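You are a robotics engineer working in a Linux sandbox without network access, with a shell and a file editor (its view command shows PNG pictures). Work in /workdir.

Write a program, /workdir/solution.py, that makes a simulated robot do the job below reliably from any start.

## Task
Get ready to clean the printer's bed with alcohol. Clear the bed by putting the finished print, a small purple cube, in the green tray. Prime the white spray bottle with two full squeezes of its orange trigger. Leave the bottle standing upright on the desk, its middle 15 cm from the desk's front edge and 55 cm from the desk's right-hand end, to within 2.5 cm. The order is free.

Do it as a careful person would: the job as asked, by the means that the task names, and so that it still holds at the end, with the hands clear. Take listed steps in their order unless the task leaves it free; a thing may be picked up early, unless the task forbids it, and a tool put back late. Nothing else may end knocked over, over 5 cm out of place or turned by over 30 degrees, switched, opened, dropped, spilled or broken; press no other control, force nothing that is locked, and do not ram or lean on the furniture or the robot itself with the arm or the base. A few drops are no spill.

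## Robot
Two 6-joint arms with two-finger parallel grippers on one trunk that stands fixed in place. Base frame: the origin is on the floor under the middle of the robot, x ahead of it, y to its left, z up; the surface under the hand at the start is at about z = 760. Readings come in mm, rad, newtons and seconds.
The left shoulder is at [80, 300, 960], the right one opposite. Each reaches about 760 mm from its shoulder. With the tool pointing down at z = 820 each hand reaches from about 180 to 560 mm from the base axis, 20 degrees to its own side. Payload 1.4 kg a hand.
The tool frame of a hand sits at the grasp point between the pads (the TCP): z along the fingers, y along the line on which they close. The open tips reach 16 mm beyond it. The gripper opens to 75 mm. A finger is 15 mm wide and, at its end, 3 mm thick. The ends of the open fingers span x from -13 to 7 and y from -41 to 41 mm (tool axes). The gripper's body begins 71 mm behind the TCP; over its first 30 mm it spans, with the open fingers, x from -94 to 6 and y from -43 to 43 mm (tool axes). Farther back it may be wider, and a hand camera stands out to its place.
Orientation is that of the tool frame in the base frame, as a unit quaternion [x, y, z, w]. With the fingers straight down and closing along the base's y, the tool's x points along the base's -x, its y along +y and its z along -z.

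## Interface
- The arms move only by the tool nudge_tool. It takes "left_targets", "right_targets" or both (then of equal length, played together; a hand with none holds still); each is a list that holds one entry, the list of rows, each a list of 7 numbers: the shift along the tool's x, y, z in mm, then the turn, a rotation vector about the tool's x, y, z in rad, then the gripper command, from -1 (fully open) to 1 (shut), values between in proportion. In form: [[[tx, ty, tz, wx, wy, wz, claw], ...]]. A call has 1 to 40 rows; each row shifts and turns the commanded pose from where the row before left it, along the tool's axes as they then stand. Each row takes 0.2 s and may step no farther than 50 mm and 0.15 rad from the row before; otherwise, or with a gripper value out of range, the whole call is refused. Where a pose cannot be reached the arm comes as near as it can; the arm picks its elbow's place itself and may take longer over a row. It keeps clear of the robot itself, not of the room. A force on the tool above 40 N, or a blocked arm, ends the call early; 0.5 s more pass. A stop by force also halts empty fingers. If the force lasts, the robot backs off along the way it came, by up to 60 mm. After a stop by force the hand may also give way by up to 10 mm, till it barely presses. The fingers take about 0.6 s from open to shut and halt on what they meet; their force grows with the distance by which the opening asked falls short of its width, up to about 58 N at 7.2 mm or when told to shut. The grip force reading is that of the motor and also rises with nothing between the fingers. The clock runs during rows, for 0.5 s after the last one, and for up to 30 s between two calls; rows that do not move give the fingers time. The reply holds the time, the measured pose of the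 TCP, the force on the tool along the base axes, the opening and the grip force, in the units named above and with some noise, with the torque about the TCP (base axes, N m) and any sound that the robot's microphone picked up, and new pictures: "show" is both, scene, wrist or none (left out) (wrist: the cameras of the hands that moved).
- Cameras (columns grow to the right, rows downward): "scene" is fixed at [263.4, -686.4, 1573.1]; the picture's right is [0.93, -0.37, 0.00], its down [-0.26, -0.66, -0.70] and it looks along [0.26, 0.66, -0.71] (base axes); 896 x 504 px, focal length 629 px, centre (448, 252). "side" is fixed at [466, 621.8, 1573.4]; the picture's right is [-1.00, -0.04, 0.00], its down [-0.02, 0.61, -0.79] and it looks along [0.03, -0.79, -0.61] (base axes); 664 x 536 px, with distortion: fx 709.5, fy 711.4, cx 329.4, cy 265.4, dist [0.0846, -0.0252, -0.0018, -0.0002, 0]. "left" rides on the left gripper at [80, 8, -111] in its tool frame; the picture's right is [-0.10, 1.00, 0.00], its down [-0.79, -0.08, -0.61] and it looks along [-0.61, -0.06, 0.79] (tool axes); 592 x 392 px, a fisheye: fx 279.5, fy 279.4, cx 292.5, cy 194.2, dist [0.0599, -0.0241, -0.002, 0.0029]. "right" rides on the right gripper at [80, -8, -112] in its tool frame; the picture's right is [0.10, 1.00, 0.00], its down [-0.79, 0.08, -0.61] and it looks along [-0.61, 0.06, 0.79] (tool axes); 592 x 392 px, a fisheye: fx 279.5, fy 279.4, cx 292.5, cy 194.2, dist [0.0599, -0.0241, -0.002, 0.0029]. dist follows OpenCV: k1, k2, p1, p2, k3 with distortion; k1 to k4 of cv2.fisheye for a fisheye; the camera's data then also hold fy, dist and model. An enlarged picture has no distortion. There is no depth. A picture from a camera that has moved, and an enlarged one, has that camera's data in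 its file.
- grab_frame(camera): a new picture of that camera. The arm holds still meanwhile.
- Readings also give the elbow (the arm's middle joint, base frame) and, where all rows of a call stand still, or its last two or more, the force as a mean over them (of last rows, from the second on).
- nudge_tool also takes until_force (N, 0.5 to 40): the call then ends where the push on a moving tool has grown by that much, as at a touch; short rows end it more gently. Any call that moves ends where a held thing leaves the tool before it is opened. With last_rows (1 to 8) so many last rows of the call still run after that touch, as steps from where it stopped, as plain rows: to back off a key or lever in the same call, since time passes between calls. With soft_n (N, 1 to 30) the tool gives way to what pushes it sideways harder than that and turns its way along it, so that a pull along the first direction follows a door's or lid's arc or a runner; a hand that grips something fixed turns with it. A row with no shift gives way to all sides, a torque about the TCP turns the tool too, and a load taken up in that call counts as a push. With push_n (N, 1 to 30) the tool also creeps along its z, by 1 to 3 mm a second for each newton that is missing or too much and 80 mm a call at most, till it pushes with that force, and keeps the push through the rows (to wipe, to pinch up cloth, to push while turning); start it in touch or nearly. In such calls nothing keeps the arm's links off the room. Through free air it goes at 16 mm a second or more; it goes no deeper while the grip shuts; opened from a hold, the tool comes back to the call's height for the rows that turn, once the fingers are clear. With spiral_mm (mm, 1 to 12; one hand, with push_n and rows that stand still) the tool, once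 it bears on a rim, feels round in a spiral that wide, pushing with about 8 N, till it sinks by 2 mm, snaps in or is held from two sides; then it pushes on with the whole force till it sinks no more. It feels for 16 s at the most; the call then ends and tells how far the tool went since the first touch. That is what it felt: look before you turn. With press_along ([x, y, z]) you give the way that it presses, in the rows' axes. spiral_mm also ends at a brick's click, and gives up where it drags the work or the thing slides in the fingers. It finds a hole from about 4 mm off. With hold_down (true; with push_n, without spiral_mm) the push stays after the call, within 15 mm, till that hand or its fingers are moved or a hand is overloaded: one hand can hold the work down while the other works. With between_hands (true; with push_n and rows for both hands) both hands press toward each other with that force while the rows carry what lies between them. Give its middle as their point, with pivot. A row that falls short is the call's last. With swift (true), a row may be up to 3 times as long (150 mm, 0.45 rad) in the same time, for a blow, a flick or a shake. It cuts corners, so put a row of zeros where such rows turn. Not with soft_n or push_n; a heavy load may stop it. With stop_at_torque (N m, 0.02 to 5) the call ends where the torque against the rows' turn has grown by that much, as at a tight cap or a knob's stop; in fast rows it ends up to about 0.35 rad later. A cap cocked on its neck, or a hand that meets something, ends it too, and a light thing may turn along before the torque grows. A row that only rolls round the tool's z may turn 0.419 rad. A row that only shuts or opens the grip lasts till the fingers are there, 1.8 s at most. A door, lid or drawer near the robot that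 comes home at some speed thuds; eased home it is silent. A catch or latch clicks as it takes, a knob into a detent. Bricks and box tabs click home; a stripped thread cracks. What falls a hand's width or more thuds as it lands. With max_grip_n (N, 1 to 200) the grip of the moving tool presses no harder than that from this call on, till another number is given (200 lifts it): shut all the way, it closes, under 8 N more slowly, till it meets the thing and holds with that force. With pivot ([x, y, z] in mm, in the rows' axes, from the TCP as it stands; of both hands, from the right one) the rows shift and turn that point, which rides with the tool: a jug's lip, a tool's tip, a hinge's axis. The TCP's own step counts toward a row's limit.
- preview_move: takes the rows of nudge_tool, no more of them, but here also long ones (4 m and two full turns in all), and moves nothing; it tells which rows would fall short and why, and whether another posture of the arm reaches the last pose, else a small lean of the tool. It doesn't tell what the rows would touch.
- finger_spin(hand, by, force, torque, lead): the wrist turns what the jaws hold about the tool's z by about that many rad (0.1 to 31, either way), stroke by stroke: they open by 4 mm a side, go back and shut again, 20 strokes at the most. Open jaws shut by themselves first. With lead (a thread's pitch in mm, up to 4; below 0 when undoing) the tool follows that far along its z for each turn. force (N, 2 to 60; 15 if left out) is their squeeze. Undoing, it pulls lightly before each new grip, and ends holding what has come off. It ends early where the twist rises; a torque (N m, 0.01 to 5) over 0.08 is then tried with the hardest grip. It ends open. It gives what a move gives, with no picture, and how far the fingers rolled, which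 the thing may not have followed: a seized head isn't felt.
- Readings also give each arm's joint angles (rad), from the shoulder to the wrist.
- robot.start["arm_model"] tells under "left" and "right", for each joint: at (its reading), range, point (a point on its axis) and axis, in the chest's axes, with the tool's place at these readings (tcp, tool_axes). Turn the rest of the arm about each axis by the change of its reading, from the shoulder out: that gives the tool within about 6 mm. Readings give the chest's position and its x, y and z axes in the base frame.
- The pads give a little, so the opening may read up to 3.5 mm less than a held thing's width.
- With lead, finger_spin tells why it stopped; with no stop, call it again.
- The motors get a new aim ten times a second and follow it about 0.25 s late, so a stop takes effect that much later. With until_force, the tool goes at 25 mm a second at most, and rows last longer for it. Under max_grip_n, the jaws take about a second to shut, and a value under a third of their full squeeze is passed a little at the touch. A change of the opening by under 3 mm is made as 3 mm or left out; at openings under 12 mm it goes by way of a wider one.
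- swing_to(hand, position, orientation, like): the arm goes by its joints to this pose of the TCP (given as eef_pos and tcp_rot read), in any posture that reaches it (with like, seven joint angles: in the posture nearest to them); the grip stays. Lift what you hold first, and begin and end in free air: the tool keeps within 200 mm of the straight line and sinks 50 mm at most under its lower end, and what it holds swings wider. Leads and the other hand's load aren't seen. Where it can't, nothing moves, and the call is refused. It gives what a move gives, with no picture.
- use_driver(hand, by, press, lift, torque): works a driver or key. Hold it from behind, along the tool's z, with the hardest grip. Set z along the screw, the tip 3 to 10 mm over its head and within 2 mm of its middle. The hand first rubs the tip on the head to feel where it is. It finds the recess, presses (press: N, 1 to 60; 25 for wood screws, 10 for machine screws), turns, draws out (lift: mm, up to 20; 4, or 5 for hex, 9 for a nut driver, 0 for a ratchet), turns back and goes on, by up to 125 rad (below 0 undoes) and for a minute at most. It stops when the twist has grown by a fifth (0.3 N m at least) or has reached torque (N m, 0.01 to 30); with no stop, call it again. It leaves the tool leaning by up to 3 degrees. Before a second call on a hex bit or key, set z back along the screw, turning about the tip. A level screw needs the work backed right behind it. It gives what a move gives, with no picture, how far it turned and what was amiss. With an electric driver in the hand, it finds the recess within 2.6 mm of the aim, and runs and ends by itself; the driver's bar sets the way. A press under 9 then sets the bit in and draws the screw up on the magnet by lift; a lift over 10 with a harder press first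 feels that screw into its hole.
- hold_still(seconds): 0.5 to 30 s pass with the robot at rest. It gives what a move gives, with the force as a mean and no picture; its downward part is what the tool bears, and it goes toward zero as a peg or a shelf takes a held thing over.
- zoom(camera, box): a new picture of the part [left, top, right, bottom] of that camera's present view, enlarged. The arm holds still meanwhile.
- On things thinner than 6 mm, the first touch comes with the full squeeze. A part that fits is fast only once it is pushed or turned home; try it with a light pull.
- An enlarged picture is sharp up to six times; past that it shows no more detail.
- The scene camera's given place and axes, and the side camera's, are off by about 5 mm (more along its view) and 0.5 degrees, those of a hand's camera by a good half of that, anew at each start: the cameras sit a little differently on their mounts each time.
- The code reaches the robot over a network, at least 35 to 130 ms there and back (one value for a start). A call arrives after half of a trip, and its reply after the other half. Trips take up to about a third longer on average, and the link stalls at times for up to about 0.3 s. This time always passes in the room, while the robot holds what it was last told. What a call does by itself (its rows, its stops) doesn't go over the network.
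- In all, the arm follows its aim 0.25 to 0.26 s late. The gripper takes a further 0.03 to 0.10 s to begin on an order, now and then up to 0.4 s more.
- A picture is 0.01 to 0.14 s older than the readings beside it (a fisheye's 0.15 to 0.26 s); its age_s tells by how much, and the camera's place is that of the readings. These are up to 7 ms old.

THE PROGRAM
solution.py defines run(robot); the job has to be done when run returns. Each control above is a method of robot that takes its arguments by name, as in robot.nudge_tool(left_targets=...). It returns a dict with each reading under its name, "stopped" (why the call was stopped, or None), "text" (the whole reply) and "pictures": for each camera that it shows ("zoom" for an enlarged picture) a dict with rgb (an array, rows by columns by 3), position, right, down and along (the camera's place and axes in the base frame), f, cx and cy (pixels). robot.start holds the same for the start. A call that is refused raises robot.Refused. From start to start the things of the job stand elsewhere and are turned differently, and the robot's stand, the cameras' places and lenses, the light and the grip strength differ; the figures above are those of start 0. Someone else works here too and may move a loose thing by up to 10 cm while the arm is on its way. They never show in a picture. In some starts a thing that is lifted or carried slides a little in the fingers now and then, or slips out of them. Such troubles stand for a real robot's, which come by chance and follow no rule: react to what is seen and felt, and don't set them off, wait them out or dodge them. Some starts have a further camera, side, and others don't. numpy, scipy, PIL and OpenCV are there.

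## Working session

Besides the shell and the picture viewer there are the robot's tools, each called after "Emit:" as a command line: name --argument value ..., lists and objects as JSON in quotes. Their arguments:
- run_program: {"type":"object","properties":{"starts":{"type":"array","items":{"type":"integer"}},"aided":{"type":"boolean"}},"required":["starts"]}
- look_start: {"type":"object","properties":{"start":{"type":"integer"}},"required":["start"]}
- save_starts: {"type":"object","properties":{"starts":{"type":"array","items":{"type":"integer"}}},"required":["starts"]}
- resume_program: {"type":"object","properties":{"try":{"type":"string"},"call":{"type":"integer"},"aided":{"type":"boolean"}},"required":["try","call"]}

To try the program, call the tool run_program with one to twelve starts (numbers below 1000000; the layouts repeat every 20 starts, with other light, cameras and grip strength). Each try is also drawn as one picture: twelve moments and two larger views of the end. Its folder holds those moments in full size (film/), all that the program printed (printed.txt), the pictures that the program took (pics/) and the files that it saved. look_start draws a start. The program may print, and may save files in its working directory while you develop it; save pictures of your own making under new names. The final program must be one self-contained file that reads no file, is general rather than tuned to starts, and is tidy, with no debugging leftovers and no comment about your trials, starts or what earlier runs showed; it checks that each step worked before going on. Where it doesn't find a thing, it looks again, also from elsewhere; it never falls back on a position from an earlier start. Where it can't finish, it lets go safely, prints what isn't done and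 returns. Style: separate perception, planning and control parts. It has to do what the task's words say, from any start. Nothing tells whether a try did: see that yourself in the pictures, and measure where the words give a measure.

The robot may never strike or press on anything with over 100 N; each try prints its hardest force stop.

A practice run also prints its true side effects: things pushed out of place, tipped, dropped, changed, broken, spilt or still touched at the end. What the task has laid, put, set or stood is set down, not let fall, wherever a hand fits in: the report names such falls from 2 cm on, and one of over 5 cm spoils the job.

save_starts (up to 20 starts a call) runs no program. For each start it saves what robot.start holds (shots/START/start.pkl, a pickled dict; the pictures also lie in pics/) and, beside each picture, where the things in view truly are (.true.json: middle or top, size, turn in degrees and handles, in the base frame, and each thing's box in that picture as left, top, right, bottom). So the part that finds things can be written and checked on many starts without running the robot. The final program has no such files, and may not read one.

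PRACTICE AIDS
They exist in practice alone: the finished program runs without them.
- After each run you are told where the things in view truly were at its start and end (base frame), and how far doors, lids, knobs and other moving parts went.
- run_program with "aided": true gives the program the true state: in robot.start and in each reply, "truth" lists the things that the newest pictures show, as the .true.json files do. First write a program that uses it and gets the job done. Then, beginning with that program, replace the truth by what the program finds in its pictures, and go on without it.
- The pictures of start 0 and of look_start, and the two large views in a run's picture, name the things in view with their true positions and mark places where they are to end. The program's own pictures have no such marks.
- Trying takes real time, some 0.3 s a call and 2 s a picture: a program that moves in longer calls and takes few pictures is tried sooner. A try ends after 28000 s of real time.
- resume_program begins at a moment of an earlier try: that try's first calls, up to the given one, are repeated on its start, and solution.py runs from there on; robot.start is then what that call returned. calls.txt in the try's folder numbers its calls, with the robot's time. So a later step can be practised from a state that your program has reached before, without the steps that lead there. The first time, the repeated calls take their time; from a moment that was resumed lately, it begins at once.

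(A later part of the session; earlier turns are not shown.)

```bash
cd /workdir && ls && wc -l src/*.py wrap.py dev.py && cat mk.sh && cat src/a_head.py
```

```text
__pycache__
built.py
dev.py
exp.py
lib.py
mk.sh
pics
runs
shots
show.py
solution.py
src
start0
t1.py
t10.py
t11.py
t12.py
t13.py
t14.py
t15.py
t2.py
t3.py
t4.py
t5.py
t6.py
t7.py
t8.py
t9.py
tr.py
wrap.py
  246 src/a_head.py
  393 src/b_percep.py
  255 src/c_plan.py
  105 src/d_control.py
  225 src/e_job.py
   82 wrap.py
   45 dev.py
 1351 total
#!/bin/bash
# mk.sh [final]
cd /workdir; if [ "$1" = final ]; then cat src/[a-e]*.py > solution.py; else cat src/[a-e]*.py wrap.py > solution.py; fi; python -m py_compile solution.py && wc -l solution.py
"""Clear the printer's bed, stand the spray bottle in its place and prime it.

Lengths are in mm and angles in rad, in the robot's base frame unless stated.
The parts below are: shapes, perception, planning, control and the job itself.
"""
from dataclasses import dataclass, field, replace
from typing import NamedTuple

import cv2
import numpy as np
from scipy import ndimage
from scipy.spatial import ConvexHull
from scipy.spatial.transform import Rotation

DEG = np.pi / 180
UP = np.array([0.0, 0.0, 1.0])

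DESK_Z = 760.0
GOAL_FROM_FRONT, GOAL_FROM_RIGHT, GOAL_TOLERANCE = 150.0, 550.0, 25.0
SQUEEZES = 2


class Setback(Exception):
    """A step did not go as planned and has to be begun anew."""


# =============================================================================
# Shapes: the sizes of the things and of the hand, as convex parts
# =============================================================================

def turn(vector):
    return cv2.Rodrigues(np.asarray(vector, float))[0]


def turn_vector(matrix):
    return Rotation.from_matrix(matrix).as_rotvec()


def unit(vectors):
    return vectors / (np.linalg.norm(vectors, axis=-1, keepdims=True) + 1e-12)


def wrap(angle, period=2 * np.pi):
    return (angle + period / 2) % period - period / 2


def grid(*axes):
    return np.stack(np.meshgrid(*axes, indexing="ij"), -1).reshape(-1, len(axes)).astype(float)


def lathe(*rings):
    """Corners of an upright body from its rings: height, middle's x, half length, half width."""
    a = np.linspace(0, 2 * np.pi, 24, endpoint=False)
    return np.vstack([np.c_[x + rx * np.cos(a), ry * np.sin(a), np.full(24, z)] for z, x, rx, ry in rings])


def plate(profile, half_width):
    """Corners of a plate from its profile in x and z."""
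    return np.array([(x, side * half_width, z) for x, z in profile for side in (-1, 1)], float)


def rounded_box(half_x, half_y, radius, low, high):
    a = np.linspace(0, np.pi / 2, 4)
    arc = np.c_[half_x - radius + radius * np.cos(a), half_y - radius + radius * np.sin(a)]
    return np.array([(sx * x, sy * y, z) for x, y in arc for sx, sy, z in grid((-1, 1), (-1, 1), (low, high))])


class Pose(NamedTuple):
    """A place and axes (as columns) of the tool, or a row of such."""
    place: np.ndarray
    axes: np.ndarray

    def moved(self, shift):
        return Pose(self.place + shift, self.axes)

    def to_world(self, points):
        return self.place[..., None, :] + np.atleast_2d(points) @ np.swapaxes(self.axes, -1, -2)

    def to_own(self, point):
        return (point - self.place) @ self.axes


class Part:
    """A convex piece of one colour. Its weight says how far its outline is trusted."""

    def __init__(self, corners, colour=None, weight=1.0):
        self.corners, self.colour, self.weight = np.asarray(corners, float), colour, weight
        self.planes = np.unique(ConvexHull(self.corners).equations.round(6), axis=0)

    def entry(self, eye, rays, pad=0.0):
        """How far each ray runs before it enters the part; infinite where it misses."""
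        slope = rays @ self.planes[:, :3].T + 1e-12
        reach = (pad - self.planes[:, 3] - self.planes[:, :3] @ eye) / slope
        near = np.where(slope < 0, reach, 0).max(-1)
        far = np.where(slope > 0, reach, np.inf).min(-1)
        return np.where(near < far, near, np.inf)

    def rim(self, eye, spacing):
        """Points along the outline as seen from the eye, and their outward normals."""
        axis = unit(self.corners.mean(0) - eye)
        first = unit(np.cross(axis, [0.36, 0.48, 0.8]))
        seen = (self.corners - eye) @ np.c_[first, np.cross(axis, first), axis]
        flat = 1000 * seen[:, :2] / np.maximum(seen[:, 2:], 1.0)
        order = cv2.convexHull(flat.astype(np.float32), returnPoints=False).ravel()
        starts = self.corners[order]
        sides = np.roll(starts, -1, 0) - starts
        normals = unit(np.cross(sides, starts - eye))
        normals *= -np.sign(normals @ axis)[:, None]
        lengths = np.linalg.norm(np.cross(sides, unit(starts + sides / 2 - eye)), axis=1)
        ends = np.cumsum(lengths)
        along = np.arange(spacing / 2, ends[-1], spacing)
        side = np.searchsorted(ends, along)
        share = 1 - (ends[side] - along) / lengths[side]
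        return starts[side] + share[:, None] * sides[side], normals[side]


@dataclass(frozen=True)
class Shape:
    parts: tuple
    spacing: float
    yaw_doubt: float = 15 * DEG

    def outline(self, eye):
        """Visible outline points in the shape's own frame: places, normals, colours, weights."""
        found = []
        for part in self.parts:
            if not part.weight:
                continue
            points, normals = part.rim(eye, self.spacing)
            rays = unit(points + 0.8 * normals - eye)
            ranges = np.linalg.norm(points - eye, axis=1)
            keep = np.ones(len(points), bool)
            for other in self.parts:
                if other is not part:
                    entry = other.entry(eye, rays)
                    keep &= np.isinf(entry) if other.colour == part.colour else entry > ranges - 1
            count = keep.sum()
            found.append((points[keep], normals[keep], np.full(count, part.colour), np.full(count, part.weight)))
        return [np.concatenate(column) for column in zip(*found)]


@dataclass(frozen=True)
class Thing:
    """A shape standing upright: the middle of its foot, its turn, the height of what it
    stands on (None while it is held), and the share of its outline that a picture bore out."""
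    shape: Shape
    place: np.ndarray
    yaw: float = 0.0
    level: float | None = DESK_Z
    match: float = 0.0

    @property
    def axes(self):
        return turn(self.yaw * UP)

    def to_world(self, points):
        return self.place + np.asarray(points, float) @ self.axes.T

    def to_own(self, points):
        return (np.asarray(points, float) - self.place) @ self.axes


class DeskShape(Shape):
    """The front edge and the right-hand end of the desk's top, from their corner."""

    def outline(self, eye):
        front, end = np.arange(10, 900, self.spacing), np.arange(10, 330, self.spacing)
        points = np.vstack([grid([0], front, [0]), grid(end, [0], [0])])
        sides = np.repeat([[0.0, 1, 0], [-1, 0, 0]], [len(front), len(end)], axis=0)
        return points, unit(np.cross(points - eye, sides)) * -1, np.full(len(points), WOOD), np.ones(len(points))


PURPLE, GREEN, ORANGE, WHITE, WOOD, DARK = range(6)

DESK = DeskShape((), 6.0, 1.0 * DEG)

CUBE_SIZE = 20.0
CUBE = Shape((Part(grid((-10, 10), (-10, 10), (0, CUBE_SIZE)), PURPLE),), 1.2)

TRAY_HALF, TRAY_RIM, TRAY_FLOOR, TRAY_WALL = np.array([100.0, 85.0]), 30.0, 4.0, 4.0
TRAY_PARTS_TOP = 40.0
TRAY = Shape((Part(rounded_box(*TRAY_HALF, 8, 0, TRAY_RIM), GREEN),), 5.0)

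BED_HALF, BED_LIP, BED_Z = np.array([120.0, 117.5]), 12.0, DESK_Z + 148
BED = Shape((Part(grid((-BED_HALF[0], BED_HALF[0]), (-BED_HALF[1], BED_HALF[1]), (-1, 0)), DARK),), 6.0, 1.0 * DEG)

# The bottle's x runs from its axis toward the nozzle.
BOTTLE_HEIGHT, BOTTLE_MIDDLE = 225.0, np.array([4.5, 0.0, 0.0])
COLLAR_RADIUS, COLLAR_Z = 16.5, 173.0
TRIGGER_PIVOT, TRIGGER_FRONT, TRIGGER_STROKE = np.array([36.5, 0.0, 203.0]), 47.0, 20 * DEG
BOTTLE_TRUNK = (
    Part(lathe((164, 0, 16.5, 16.5), (182, 0, 16.5, 16.5)), ORANGE),
    Part(lathe((182, 0, 11, 11), (195, 0, 11, 11)), ORANGE),
    Part(lathe((134, -0.5, 14, 14), (164, -0.5, 14, 14)), WHITE, 0.5),
    Part(lathe((0, -3, 34, 24.5), (6, -3.5, 41.5, 26.5), (79.5, -2.5, 41.5, 26.5), (91, -2.5, 38, 25),
               (138, -0.5, 14, 14)), WHITE, 0.5),
)
BOTTLE_HEAD = (
    Part(plate([(45, 207), (59, 207), (59, 221), (45, 221)], 7.7), ORANGE),
    Part(plate([(-16.5, 193), (12, 195), (45, 204), (45, 223.5), (43.5, 225), (-18, 225), (-29, 219.5)], 11), WHITE, 0.5),
    Part(plate([(-39.5, 188), (-34, 182.7), (-16.5, 193), (-29, 219.5)], 11), WHITE, 0.5),
)
TRIGGER = (
    plate([(32, 201), (41.4, 201), (47, 175), (41, 175)], 6.5),
    plate([(41, 175), (47, 175), (43.4, 156), (38.7, 156)], 6.5),
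)


def trigger_parts(pulled):
    swing = turn([0, pulled, 0])
    return tuple(Part(TRIGGER_PIVOT + (piece - TRIGGER_PIVOT) @ swing.T, ORANGE) for piece in TRIGGER)


BOTTLE = Shape(BOTTLE_TRUNK + BOTTLE_HEAD + trigger_parts(0.0), 2.5)

FULL_OPENING = 75.0
CAMERA_IN_TOOL, CAMERA_TILT = np.array([80.0, 0.0, -111.0]), 37.7 * DEG
# Sections of a finger in the tool's frame: z, the x of its slanted edge, its thickness.
FINGER_SECTIONS = ((16, -5.5, 3), (-12, -30, 7), (-33, -50, 16), (-45, -65, 22), (-55, -95, 27), (-72, -95, 27))
FINGER_BACK = 6.5


def hand_parts(opening):
    """The fingers and the gripper's body in the tool's frame."""
    parts = [Part(grid((-97, 6), (-48, 48), (-100, -68))), Part(grid((-73, -15), (-29, 29), (-200, -100)))]
    for side in (-1, 1):
        for sections in (FINGER_SECTIONS[:3], FINGER_SECTIONS[2:]):
            parts.append(Part([(x, side * (opening / 2 + y), z) for z, edge, thick in sections
                               for x in (FINGER_BACK, edge) for y in (0, thick)]))
    return parts


def hand_spheres(opening):
    """Spheres that cover the hand, as middle and radius in the tool's frame: the fingers' and the rest."""
    depths, edges, thicknesses = np.array(FINGER_SECTIONS[::-1], float).T
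    fingers = []
    for z in np.arange(14, -60, -9):
        edge, thick = np.interp(z, depths, edges), np.interp(z, depths, thicknesses)
        for x, side in grid(np.linspace(edge + thick / 2, FINGER_BACK - thick / 2, 3), (-1, 1)):
            fingers.append((x, side * (opening + thick) / 2, z, 0.6 * thick))
    body = grid((-80, -45, -11), (-31, 0, 31), [-85], [20])
    wrist = np.vstack([grid([-44], [0], (-125, -165, -205), [32]), [-108, 0, -170, 42]])
    camera = np.vstack([grid((15, 35, 55), [0], [-116], [12]), grid([84], (-8, 8), [-121], [18])])
    return np.array(fingers), np.vstack([body, wrist, camera])
```

View /workdir/pics/a.png

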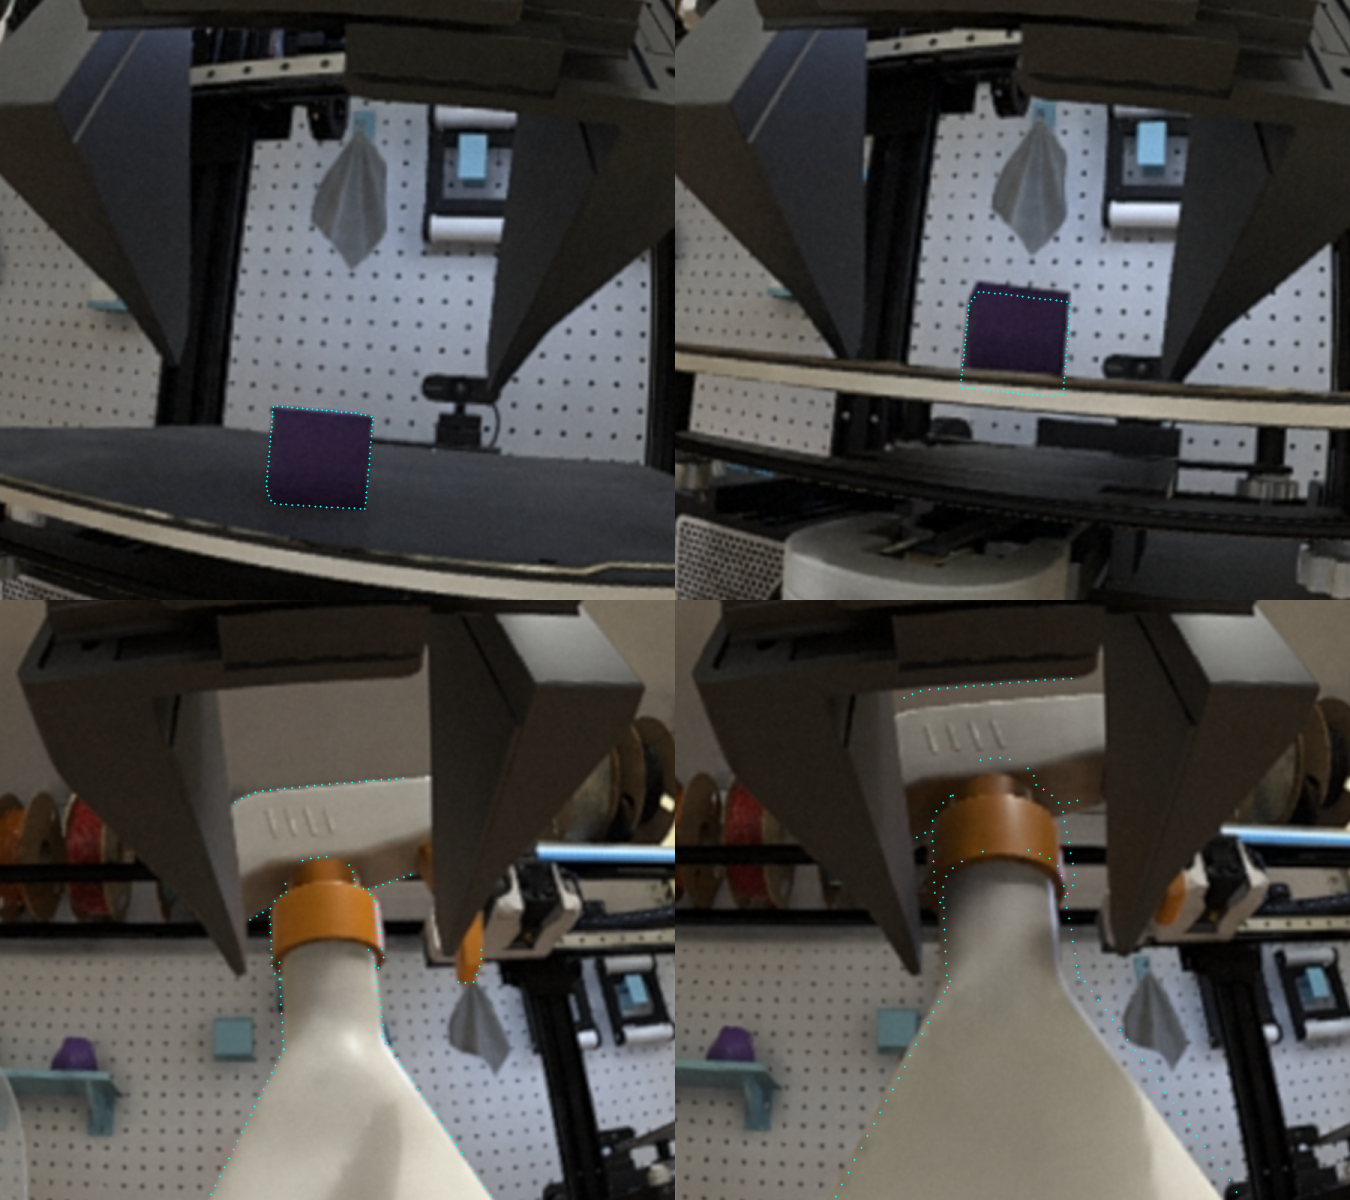

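```bash
cd /workdir && cat src/b_percep.py
```

```text
# =============================================================================
# Perception: find the things in pictures by fitting their outlines
# =============================================================================

@dataclass(frozen=True)
class PoseError:
    """How a camera or hand truly lies against its reading: a turn about its pivot and a shift."""
    twist: np.ndarray = field(default_factory=lambda: np.zeros(3))
    shift: np.ndarray = field(default_factory=lambda: np.zeros(3))

    def true(self, pose):
        return Pose(pose.place + self.shift, turn(self.twist) @ pose.axes)

    def as_read(self, pose):
        return Pose(pose.place - self.shift, turn(-self.twist) @ pose.axes)


class View:
    """A picture with its camera model. A hand's camera also gives the tool's pose and opening."""

    def __init__(self, picture, tool=None, opening=None, error=None):
        self.rgb = picture["rgb"].astype(np.float32)
        self.size = np.array(self.rgb.shape[1::-1])
        self.origin = np.array(picture["position"], float)
        self.axes = Rotation.from_matrix(np.c_[picture["right"], picture["down"], picture["along"]]).as_matrix()
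        self.focal = np.array([picture["f"], picture.get("fy", picture["f"])], float)
        self.centre = np.array([picture["cx"], picture["cy"]], float) - 0.5
        self.fisheye = picture.get("model") == "fisheye"
        self.dist = np.array(picture.get("dist", np.zeros(5)), float)
        self.tool, self.opening, self.error = tool, opening, error or PoseError()
        self.pivot = self.origin if tool is None else tool[0]
        self.doubt = 0.5 * DEG if tool is None else 3.5 * DEG
        self.maps = colour_maps(self.rgb)

    @property
    def eye(self):
        return self.pivot + self.error.shift + turn(self.error.twist) @ (self.origin - self.pivot)

    def project(self, points, error=None):
        error = error or self.error
        seen = ((points - self.pivot - error.shift) @ turn(error.twist) + self.pivot - self.origin) @ self.axes
        if self.fisheye:
            across = np.hypot(seen[..., :1], seen[..., 1:2]) + 1e-9
            angle = np.minimum(np.arctan2(across, seen[..., 2:]), 1.6)
            flat = seen[..., :2] / across * angle * self._stretch(angle ** 2)
        else:
            flat = np.clip(seen[..., :2] / np.maximum(seen[..., 2:], 1e-3), -9, 9)
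            flat = flat * self._stretch(np.minimum((flat ** 2).sum(-1, keepdims=True), 1.5))
        return flat * self.focal + self.centre

    def _stretch(self, square):
        terms = self.dist if self.fisheye else self.dist[[0, 1, 4]]
        return np.polyval(np.r_[terms[::-1], 1], square)

    def rays(self, pixels):
        flat = (np.asarray(pixels, float) - self.centre) / self.focal
        bent = np.linalg.norm(flat, axis=-1, keepdims=True) + 1e-9
        straight = bent
        for _ in range(10):
            straight = bent / self._stretch(straight ** 2)
        angle = straight if self.fisheye else np.arctan(straight)
        seen = np.concatenate([flat / bent * np.sin(angle), np.cos(angle)], -1)
        return seen @ (turn(self.error.twist) @ self.axes).T

    def on_level(self, pixels, height):
        """Where the pixels' rays meet a level plane."""
        rays = self.rays(pixels)
        return self.eye + rays * (height - self.eye[2]) / np.minimum(rays[..., 2:], -1e-3)

    def in_frame(self, pixels, border=2):
        inside = ((pixels >= border) & (pixels < self.size - 1 - border)).all(-1)
        if self.fisheye:
            inside &= np.linalg.norm((pixels - self.centre) / self.focal, axis=-1) < 1.08
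        return inside

    def shows(self, points):
        """Whether the points lie in the picture and not behind the camera's own hand."""
        shown = self.in_frame(self.project(points))
        if self.tool is not None:
            place, axes = self.tool
            rays = unit(points - self.eye) @ turn(self.error.twist) @ axes
            for part in hand_parts(self.opening):
                shown &= np.isinf(part.entry((self.origin - place) @ axes, rays, pad=2.5))
        return shown

    def scale(self, point):
        """Pixels per mm at that point."""
        ray = unit(point - self.eye)
        first = unit(np.cross(ray, [0.36, 0.48, 0.8]))
        steps = self.project(point + np.array([first, np.cross(ray, first)])) - self.project(point)
        return float(np.linalg.norm(steps, axis=1).mean())

    def colour_at(self, pixels, colours):
        cols, rows = np.moveaxis(np.clip(np.rint(pixels), 0, self.size - 1).astype(int), -1, 0)
        return self.maps[colours, rows, cols]

    def rgb_at(self, pixels):
        spots = pixels.reshape(len(pixels), -1, 2).astype(np.float32)
        values = cv2.remap(self.rgb, spots, None, cv2.INTER_LINEAR, borderMode=cv2.BORDER_REPLICATE)
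        return values.reshape(*pixels.shape[:-1], 3)


def likeness(rgb):
    """How much each colour shows, from log ratios so that the light's strength drops out.

    A step of about one is a plain edge of that colour.
    """
    r, g, b = np.moveaxis(np.log(rgb + 10), -1, 0)
    return np.stack([
        np.clip(np.minimum(r - g, 0.6 * (b - g)), 0.02, 0.3) / 0.2,
        np.clip(g - np.maximum(r, b), -0.05, 0.3) / 0.25,
        np.clip(np.minimum(r - b, 4 * (r - g) + 0.2), 0.2, 1.8) / 0.5,
        np.minimum(np.minimum(r, g), b) / 0.4,
        (r + g) / 0.4,
        -np.maximum(r, g) / 0.5,
    ])


def colour_maps(rgb):
    return likeness(cv2.GaussianBlur(rgb, (0, 0), 0.8))


def visible_outline(view, thing):
    points, normals, colours, weights = thing.shape.outline(thing.to_own(view.eye))
    shown = view.shows(thing.to_world(points))
    return points[shown], normals[shown], colours[shown], weights[shown], weights.sum()


def contrast(view, thing, places, gap):
    """For each place, how well the thing's outline there parts its colours from the surround."""
    points, normals, colours, weights = thing.shape.outline(thing.to_own(view.eye))
    sides = np.stack([points - gap * normals, points + gap * normals]) @ thing.axes.T
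    pixels = view.project(np.asarray(places)[:, None, None] + sides)
    values = view.colour_at(pixels, colours)
    steps = np.clip(values[:, 0] - values[:, 1], -0.5, 1) * view.in_frame(pixels).all(1)
    return steps @ weights / weights.sum()


def trace_edges(view, points, normals, colours, reach):
    """Search across the outline for its edge. Gives pixels, pixel normals and edge strengths."""
    pixels = view.project(points)
    along = unit(view.project(points + 0.3 * unit(np.cross(normals, points - view.eye))) - pixels)
    across = along[:, ::-1] * [1, -1]
    across *= np.sign(((view.project(points + 0.3 * normals) - pixels) * across).sum(1))[:, None]
    step = max(0.5, reach / 24)
    offsets = step * np.arange(-np.ceil(reach / step) - 6, np.ceil(reach / step) + 7)
    lanes = pixels[:, None, None] + offsets[:, None, None] * across[:, None, None]
    lanes = lanes + np.array([-1.2, 0, 1.2])[:, None] * along[:, None, None]
    rgb = view.rgb_at(lanes).mean(2)
    rows = np.arange(len(points))
    fall = -ndimage.gaussian_filter1d(likeness(rgb)[colours, rows], 2.2, axis=1, order=1, mode="nearest") * 5.5
    fall *= view.in_frame(lanes[:, :, 1], 1)
    best = 6 + np.argmax((fall * (1 - 0.5 * (offsets / reach) ** 2))[:, 6:-6], axis=1)
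    near = best[:, None] + np.arange(-4, 5)
    change = np.gradient(rgb, axis=1)[rows[:, None], near]
    pull = np.maximum((change * change.sum(1, keepdims=True)).sum(-1), 0) ** 2 + 1e-9
    found = (offsets[near] * pull).sum(1) / pull.sum(1)
    return pixels + found[:, None] * across, across, fall[rows, best]


def solve_robustly(residuals, start, prior, doubt, weights, width):
    """Gauss-Newton with Cauchy weights on the residuals and a Gaussian prior on the values."""
    values = start.copy()
    for _ in range(6):
        now = residuals(values)
        slopes = np.array([(residuals(values + 1e-3 * d * e) - now) / 1e-3
                           for d, e in zip(doubt, np.eye(len(values)))]).T
        trust = weights / (1 + (now / width) ** 2) / (2 * width) ** 2
        normal = slopes.T @ (trust[:, None] * slopes) + np.eye(len(values))
        values -= doubt * np.linalg.solve(normal, slopes.T @ (trust * now) + (values - prior) / doubt)
    return values


def fit(view, things, reach):
    """Fit the things, and the view's pose error, to the edges within reach (mm) of their outlines."""
    camera = np.r_[view.error.twist, view.error.shift[2]]
    values = np.concatenate([camera] + [[*t.place, t.yaw] for t in things])
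    prior = np.concatenate([camera] + [[*t.place[:2], t.level or t.place[2], t.yaw] for t in things])
    doubt = np.concatenate([[view.doubt] * 3, [8.0]] + [[30, 30, 0.3 if t.level else 30, t.shape.yaw_doubt] for t in things])

    def error_of(trial):
        return PoseError(trial[:3], trial[3] * UP)

    def posed(trial):
        return [replace(t, place=v[:3], yaw=v[3]) for t, v in zip(things, trial[4:].reshape(-1, 4))]

    def residuals(trial):
        world = np.vstack([t.to_world(own) for t, own in zip(posed(trial), samples)])
        return ((view.project(world, error_of(trial)) - targets) * across).sum(1)

    for share in (1, 0.7, 0.45, 0.25, 0.12, 0.06):
        samples, traced, totals = [], [], []
        for thing in posed(values):
            points, normals, colours, weights, total = visible_outline(view, thing)
            if len(points) < 8:
                return [replace(t, match=0.0) for t in things]
            world = thing.to_world(points)
            scale = view.scale(world.mean(0))
            pixels = max(3.0, reach * share * scale)
            found, normal, strength = trace_edges(view, world, normals @ thing.axes.T, colours, pixels)
            samples.append(points)
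            totals.append(max(weights.sum(), 0.4 * total))
            traced.append((found, normal, weights * np.clip(strength / 0.3 - 0.3, 0, 1),
                           np.full(len(points), max(0.6, pixels / 5, 0.35 * scale))))
        targets, across, weights, widths = (np.concatenate(column) for column in zip(*traced))
        values = solve_robustly(residuals, values, prior, doubt, weights, widths)
        view.error = error_of(values)
    hits = np.split(weights * (np.abs(residuals(values)) < 2 * widths), np.cumsum([len(s) for s in samples])[:-1])
    return [replace(t, match=float(hit.sum() / total)) for t, hit, total in zip(posed(values), hits, totals)]


def best_guess(view, guesses, gap):
    """Of (thing, places) pairs, the thing at the place where it stands out most, and how much."""
    best = (None, -1.0)
    for thing, places in guesses:
        scores = contrast(view, thing, places, gap)
        if scores.max() > best[1]:
            best = (replace(thing, place=places[scores.argmax()]), float(scores.max()))
    return best


def best_fit(view, things, reach, least):
    """Fit each guess by itself and keep the best that is good enough, with its pose error."""
    before, best = view.error, (least, None, view.error)
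    for thing in things:
        view.error = before
        fitted, = fit(view, [thing], reach)
        if fitted.match > best[0] and np.linalg.norm(view.error.twist) < 3 * view.doubt + 1 * DEG:
            best = (fitted.match, fitted, view.error)
    view.error = best[2]
    return best[1]


def spots_on_ray(view, pixel, height, ranges):
    """Those spots along a pixel's ray that may lie at that height, within the arms' reach."""
    spots = view.eye + ranges[:, None] * view.rays(pixel)
    near = np.abs(spots[:, 2] - height) < 15 + 1.8 * view.doubt * ranges
    return spots[near & (spots[:, 0] > 250) & (spots[:, 0] < 850) & (np.abs(spots[:, 1]) < 600)]


def colour_peaks(view, colour, count):
    """Pixels in the middle of patches that stand out in that colour, at any size."""
    peaks, image = [], view.maps[colour]
    for size in 1, 2, 4, 8:
        small = cv2.resize(image, None, fx=1 / size, fy=1 / size, interpolation=cv2.INTER_AREA)
        blobs = cv2.GaussianBlur(small, (0, 0), 2.5) - cv2.GaussianBlur(small, (0, 0), 7)
        rows, cols = np.nonzero((blobs == ndimage.maximum_filter(blobs, 7)) & (blobs > 0.12))
        peaks += [(blobs[r, c], (np.array([c, r]) + 0.5) * size - 0.5, size) for r, c in zip(rows, cols)]
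    return [peak[1:] for peak in sorted(peaks, key=lambda peak: -peak[0])[:count]]


def find_bottle(view):
    """The upright bottle, searched from its orange collar."""
    trunk, seeds = Shape(BOTTLE_TRUNK, 5.0), []
    for pixel, size in colour_peaks(view, ORANGE, 80):
        spots = spots_on_ray(view, pixel, DESK_Z + COLLAR_Z, 90 * 1.04 ** np.arange(80))
        spots = np.array([s for s in spots if 4 < 2 * COLLAR_RADIUS * view.scale(s) / size < 24])
        if len(spots):
            feet = (spots[:, None] - grid([0], [0], COLLAR_Z + np.array([-4, 2, 8]))).reshape(-1, 3)
            facing = np.arctan2(*(feet[0] - view.eye)[1::-1])
            guesses = [(Thing(trunk, feet[len(feet) // 2], facing + yaw), feet) for yaw in (0, np.pi / 2)]
            seeds.append(best_guess(view, guesses, 5.0))
    guesses = []
    for seed, _ in sorted(seeds, key=lambda seed: -seed[1])[:3]:
        ray = seed.place + COLLAR_Z * UP - view.eye
        moves = grid((-0.08, -0.04, 0, 0.04, 0.08), (-4, 0, 4), (-4, 0, 4))
        feet = seed.place + moves @ np.array([ray, unit(np.cross(ray, UP)), UP])
        turned = [(Thing(replace(BOTTLE, spacing=4.0), seed.place, yaw), feet) for yaw in np.arange(0, 360, 20) * DEG]
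        guesses.append(replace(best_guess(view, turned, 3.0)[0], shape=BOTTLE))
    return best_fit(view, guesses, 8.0, 0.5)


def find_cube(view, levels):
    """The purple cube, on a surface at one of these heights (None: at any height)."""
    count, labels, stats, middles = cv2.connectedComponentsWithStats((view.maps[PURPLE] > 0.95).astype(np.uint8))
    guesses = []
    for index in 1 + np.argsort(-stats[1:, cv2.CC_STAT_AREA])[:15]:
        area, (wide, high) = stats[index, cv2.CC_STAT_AREA], stats[index, 2:4]
        if area < 20 or area < 0.25 * wide * high:
            continue
        ray = view.rays(middles[index])
        ranges = 100 * view.scale(view.eye + 100 * ray) * 1.2 * CUBE_SIZE / np.sqrt(area) * 1.05 ** np.arange(-10, 6)
        for level in levels:
            if level is None:
                spots = view.eye + ranges[:, None] * ray
            else:
                spots = spots_on_ray(view, middles[index], level + CUBE_SIZE / 2, ranges)
            if len(spots):
                moves = grid((-3, 0, 3), (-3, 0, 3)) @ np.array([unit(np.cross(ray, UP)), UP])
                feet = (spots[:, None] + moves).reshape(-1, 3) - CUBE_SIZE / 2 * UP
                turned = [(Thing(CUBE, feet[len(feet) // 2], yaw, level), feet) for yaw in np.arange(0, 90, 15) * DEG]
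                guesses.append(best_guess(view, turned, 2.5))
    guesses = [thing for thing, score in sorted(guesses, key=lambda guess: -guess[1])[:3] if score > 0.4]
    return best_fit(view, guesses, 4.0, 0.55)


def find_tray(view):
    rows, cols = np.nonzero(view.maps[GREEN, ::3, ::3] > 0.7)
    spots = view.on_level(3.0 * np.c_[cols, rows], DESK_Z + TRAY_RIM / 2)
    spots = spots[(spots[:, 0] > 200) & (spots[:, 0] < 900) & (np.abs(spots[:, 1]) < 700)]
    if len(spots) < 40:
        return None
    middle = np.r_[np.median(spots[:, :2], axis=0), DESK_Z]
    steps = np.arange(-84, 85, 12)
    rough = [(Thing(TRAY, middle, yaw), middle + grid(steps, steps, [0])) for yaw in np.arange(0, 180, 8) * DEG]
    guess, _ = best_guess(view, rough, 9.0)
    return best_fit(view, [guess, replace(guess, yaw=guess.yaw + np.pi / 2)], 22.0, 0.5)


def map_tray(view, tray):
    """Distance to the nearest part in the tray, on a 1 mm grid in the tray's frame."""
    own = grid(*(np.arange(-half, half + 1) for half in TRAY_HALF), [TRAY_FLOOR])
    shape = (2 * TRAY_HALF + 1).astype(int)
    rgb = view.rgb_at(view.project(tray.to_world(own)).reshape(*shape, 2))
    rgb = cv2.GaussianBlur(rgb, (0, 0), 1.0)
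    eye = tray.to_own(view.eye)
    at_rim = own + (eye - own) * (TRAY_RIM - TRAY_FLOOR) / (eye[2] - TRAY_FLOOR)

    def inside(points, margin):
        return (np.abs(points[:, :2]) < TRAY_HALF - margin).all(1).reshape(shape)

    foreign = (likeness(rgb)[GREEN] < 0.5) & inside(own, TRAY_WALL + 2)
    rough = np.hypot(*np.gradient(np.log(rgb[..., 1] + 10))) > 0.06
    rough &= inside(own, TRAY_WALL + 6) & inside(at_rim, TRAY_WALL + 6)
    taken = ndimage.binary_opening(foreign | rough, np.ones((2, 2)))
    taken |= ndimage.binary_fill_holes(ndimage.binary_closing(taken, iterations=4))
    return ndimage.distance_transform_edt(~taken)


def strongest_line(steps, slopes):
    """The line (row at the middle column, slope) along which a map's steps add up most."""
    columns = np.arange(steps.shape[1]) - steps.shape[1] // 2
    rows = np.arange(steps.shape[0])[:, None, None] + np.rint(slopes[:, None] * columns).astype(int)
    sums = steps[np.clip(rows, 0, len(steps) - 1), np.arange(steps.shape[1])].sum(-1)
    row, slope = np.unravel_index(sums.argmax(), sums.shape)
    return row, slopes[slope]


def find_desk(view):
    """The desk's front right corner: where its light top ends above the darker floor."""
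    xs, ys = np.arange(180, 800, 2.0), np.arange(-850, 150, 2.0)
    spots = grid(xs, ys, [DESK_Z])
    rgb = view.rgb_at(view.project(spots).reshape(len(xs), len(ys), 2))
    shown = view.shows(spots).reshape(len(xs), len(ys))
    r, g, b = np.moveaxis(np.log(cv2.GaussianBlur(rgb, (0, 0), 1.0) + 10), -1, 0)
    wood = shown & (r - g > 0.08) & (r - b > 0.25)
    slopes = np.arange(-0.12, 0.121, 0.004)

    def steps(axis):
        rise = np.roll(r + g, -2, axis) - np.roll(r + g, 2, axis)
        return np.clip(rise, -0.2, 0.6) * np.roll(wood, -3, axis) * np.roll(shown, 3, axis)

    row, slope = strongest_line(steps(0), slopes)
    front = xs[row] + slope * (ys - ys[len(ys) // 2])
    on_desk = (xs[:, None] > front) & (xs[:, None] < front + 300) & (ys < -200)
    column, lean = strongest_line((steps(1) * on_desk).T, slopes)
    right = ys[column] + lean * (front[column] - xs[len(xs) // 2])
    return Thing(DESK, np.array([np.interp(right, ys, front), right, DESK_Z]), -slope)


def find_bed(view, cube):
    """The printer's bed, from the foremost strip of its width that has the colour round the cube."""
    steps = np.arange(-240, 241, 2.0)
    square, offsets = (len(steps), len(steps)), grid(steps, steps, [0])
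    spots = cube.place * [1, 1, 0] + BED_Z * UP + offsets
    rgb = cv2.GaussianBlur(view.rgb_at(view.project(spots).reshape(*square, 2)), (0, 0), 0.7)
    shade = np.log(rgb + 10).reshape(-1, 3)
    behind_cube = CUBE.parts[0].entry(cube.to_own(view.eye), unit(spots - view.eye) @ cube.axes, pad=4)
    shown = view.shows(spots) & np.isinf(behind_cube)
    usual = np.median(shade[shown & (np.linalg.norm(offsets, axis=1) < 35)], axis=0)
    odd = shown & ((shade - usual).max(1) > 0.45)
    depth = 40
    seen, amiss = (ndimage.uniform_filter(mask.reshape(square).astype(float), (depth // 2, int(BED_HALF[1]) - 2)).ravel()
                   for mask in (shown, odd))
    possible = (seen > 0.4) & (offsets[:, 0] < depth / 2) & (np.abs(offsets[:, 1]) < BED_HALF[1])
    cost = np.where(possible, amiss / (seen + 1e-9) + 3e-4 * offsets[:, 0], np.inf)
    return Thing(BED, spots[cost.argmin()] + [BED_HALF[0] - depth / 2 - BED_LIP, 0, 0], 0.0, BED_Z)


def track(view, thing, reach, finder):
    """The thing near its last known place; where it fits badly there, the finder may do better."""
    before = view.error
    near = best_fit(view, [thing], reach, 0.4)
    if near and near.match > 0.75:
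        return near
    fitted, view.error = view.error, before
    anew = finder(view)
    if anew and (not near or anew.match > near.match + 0.03):
        return anew
    view.error = fitted
    return near
```

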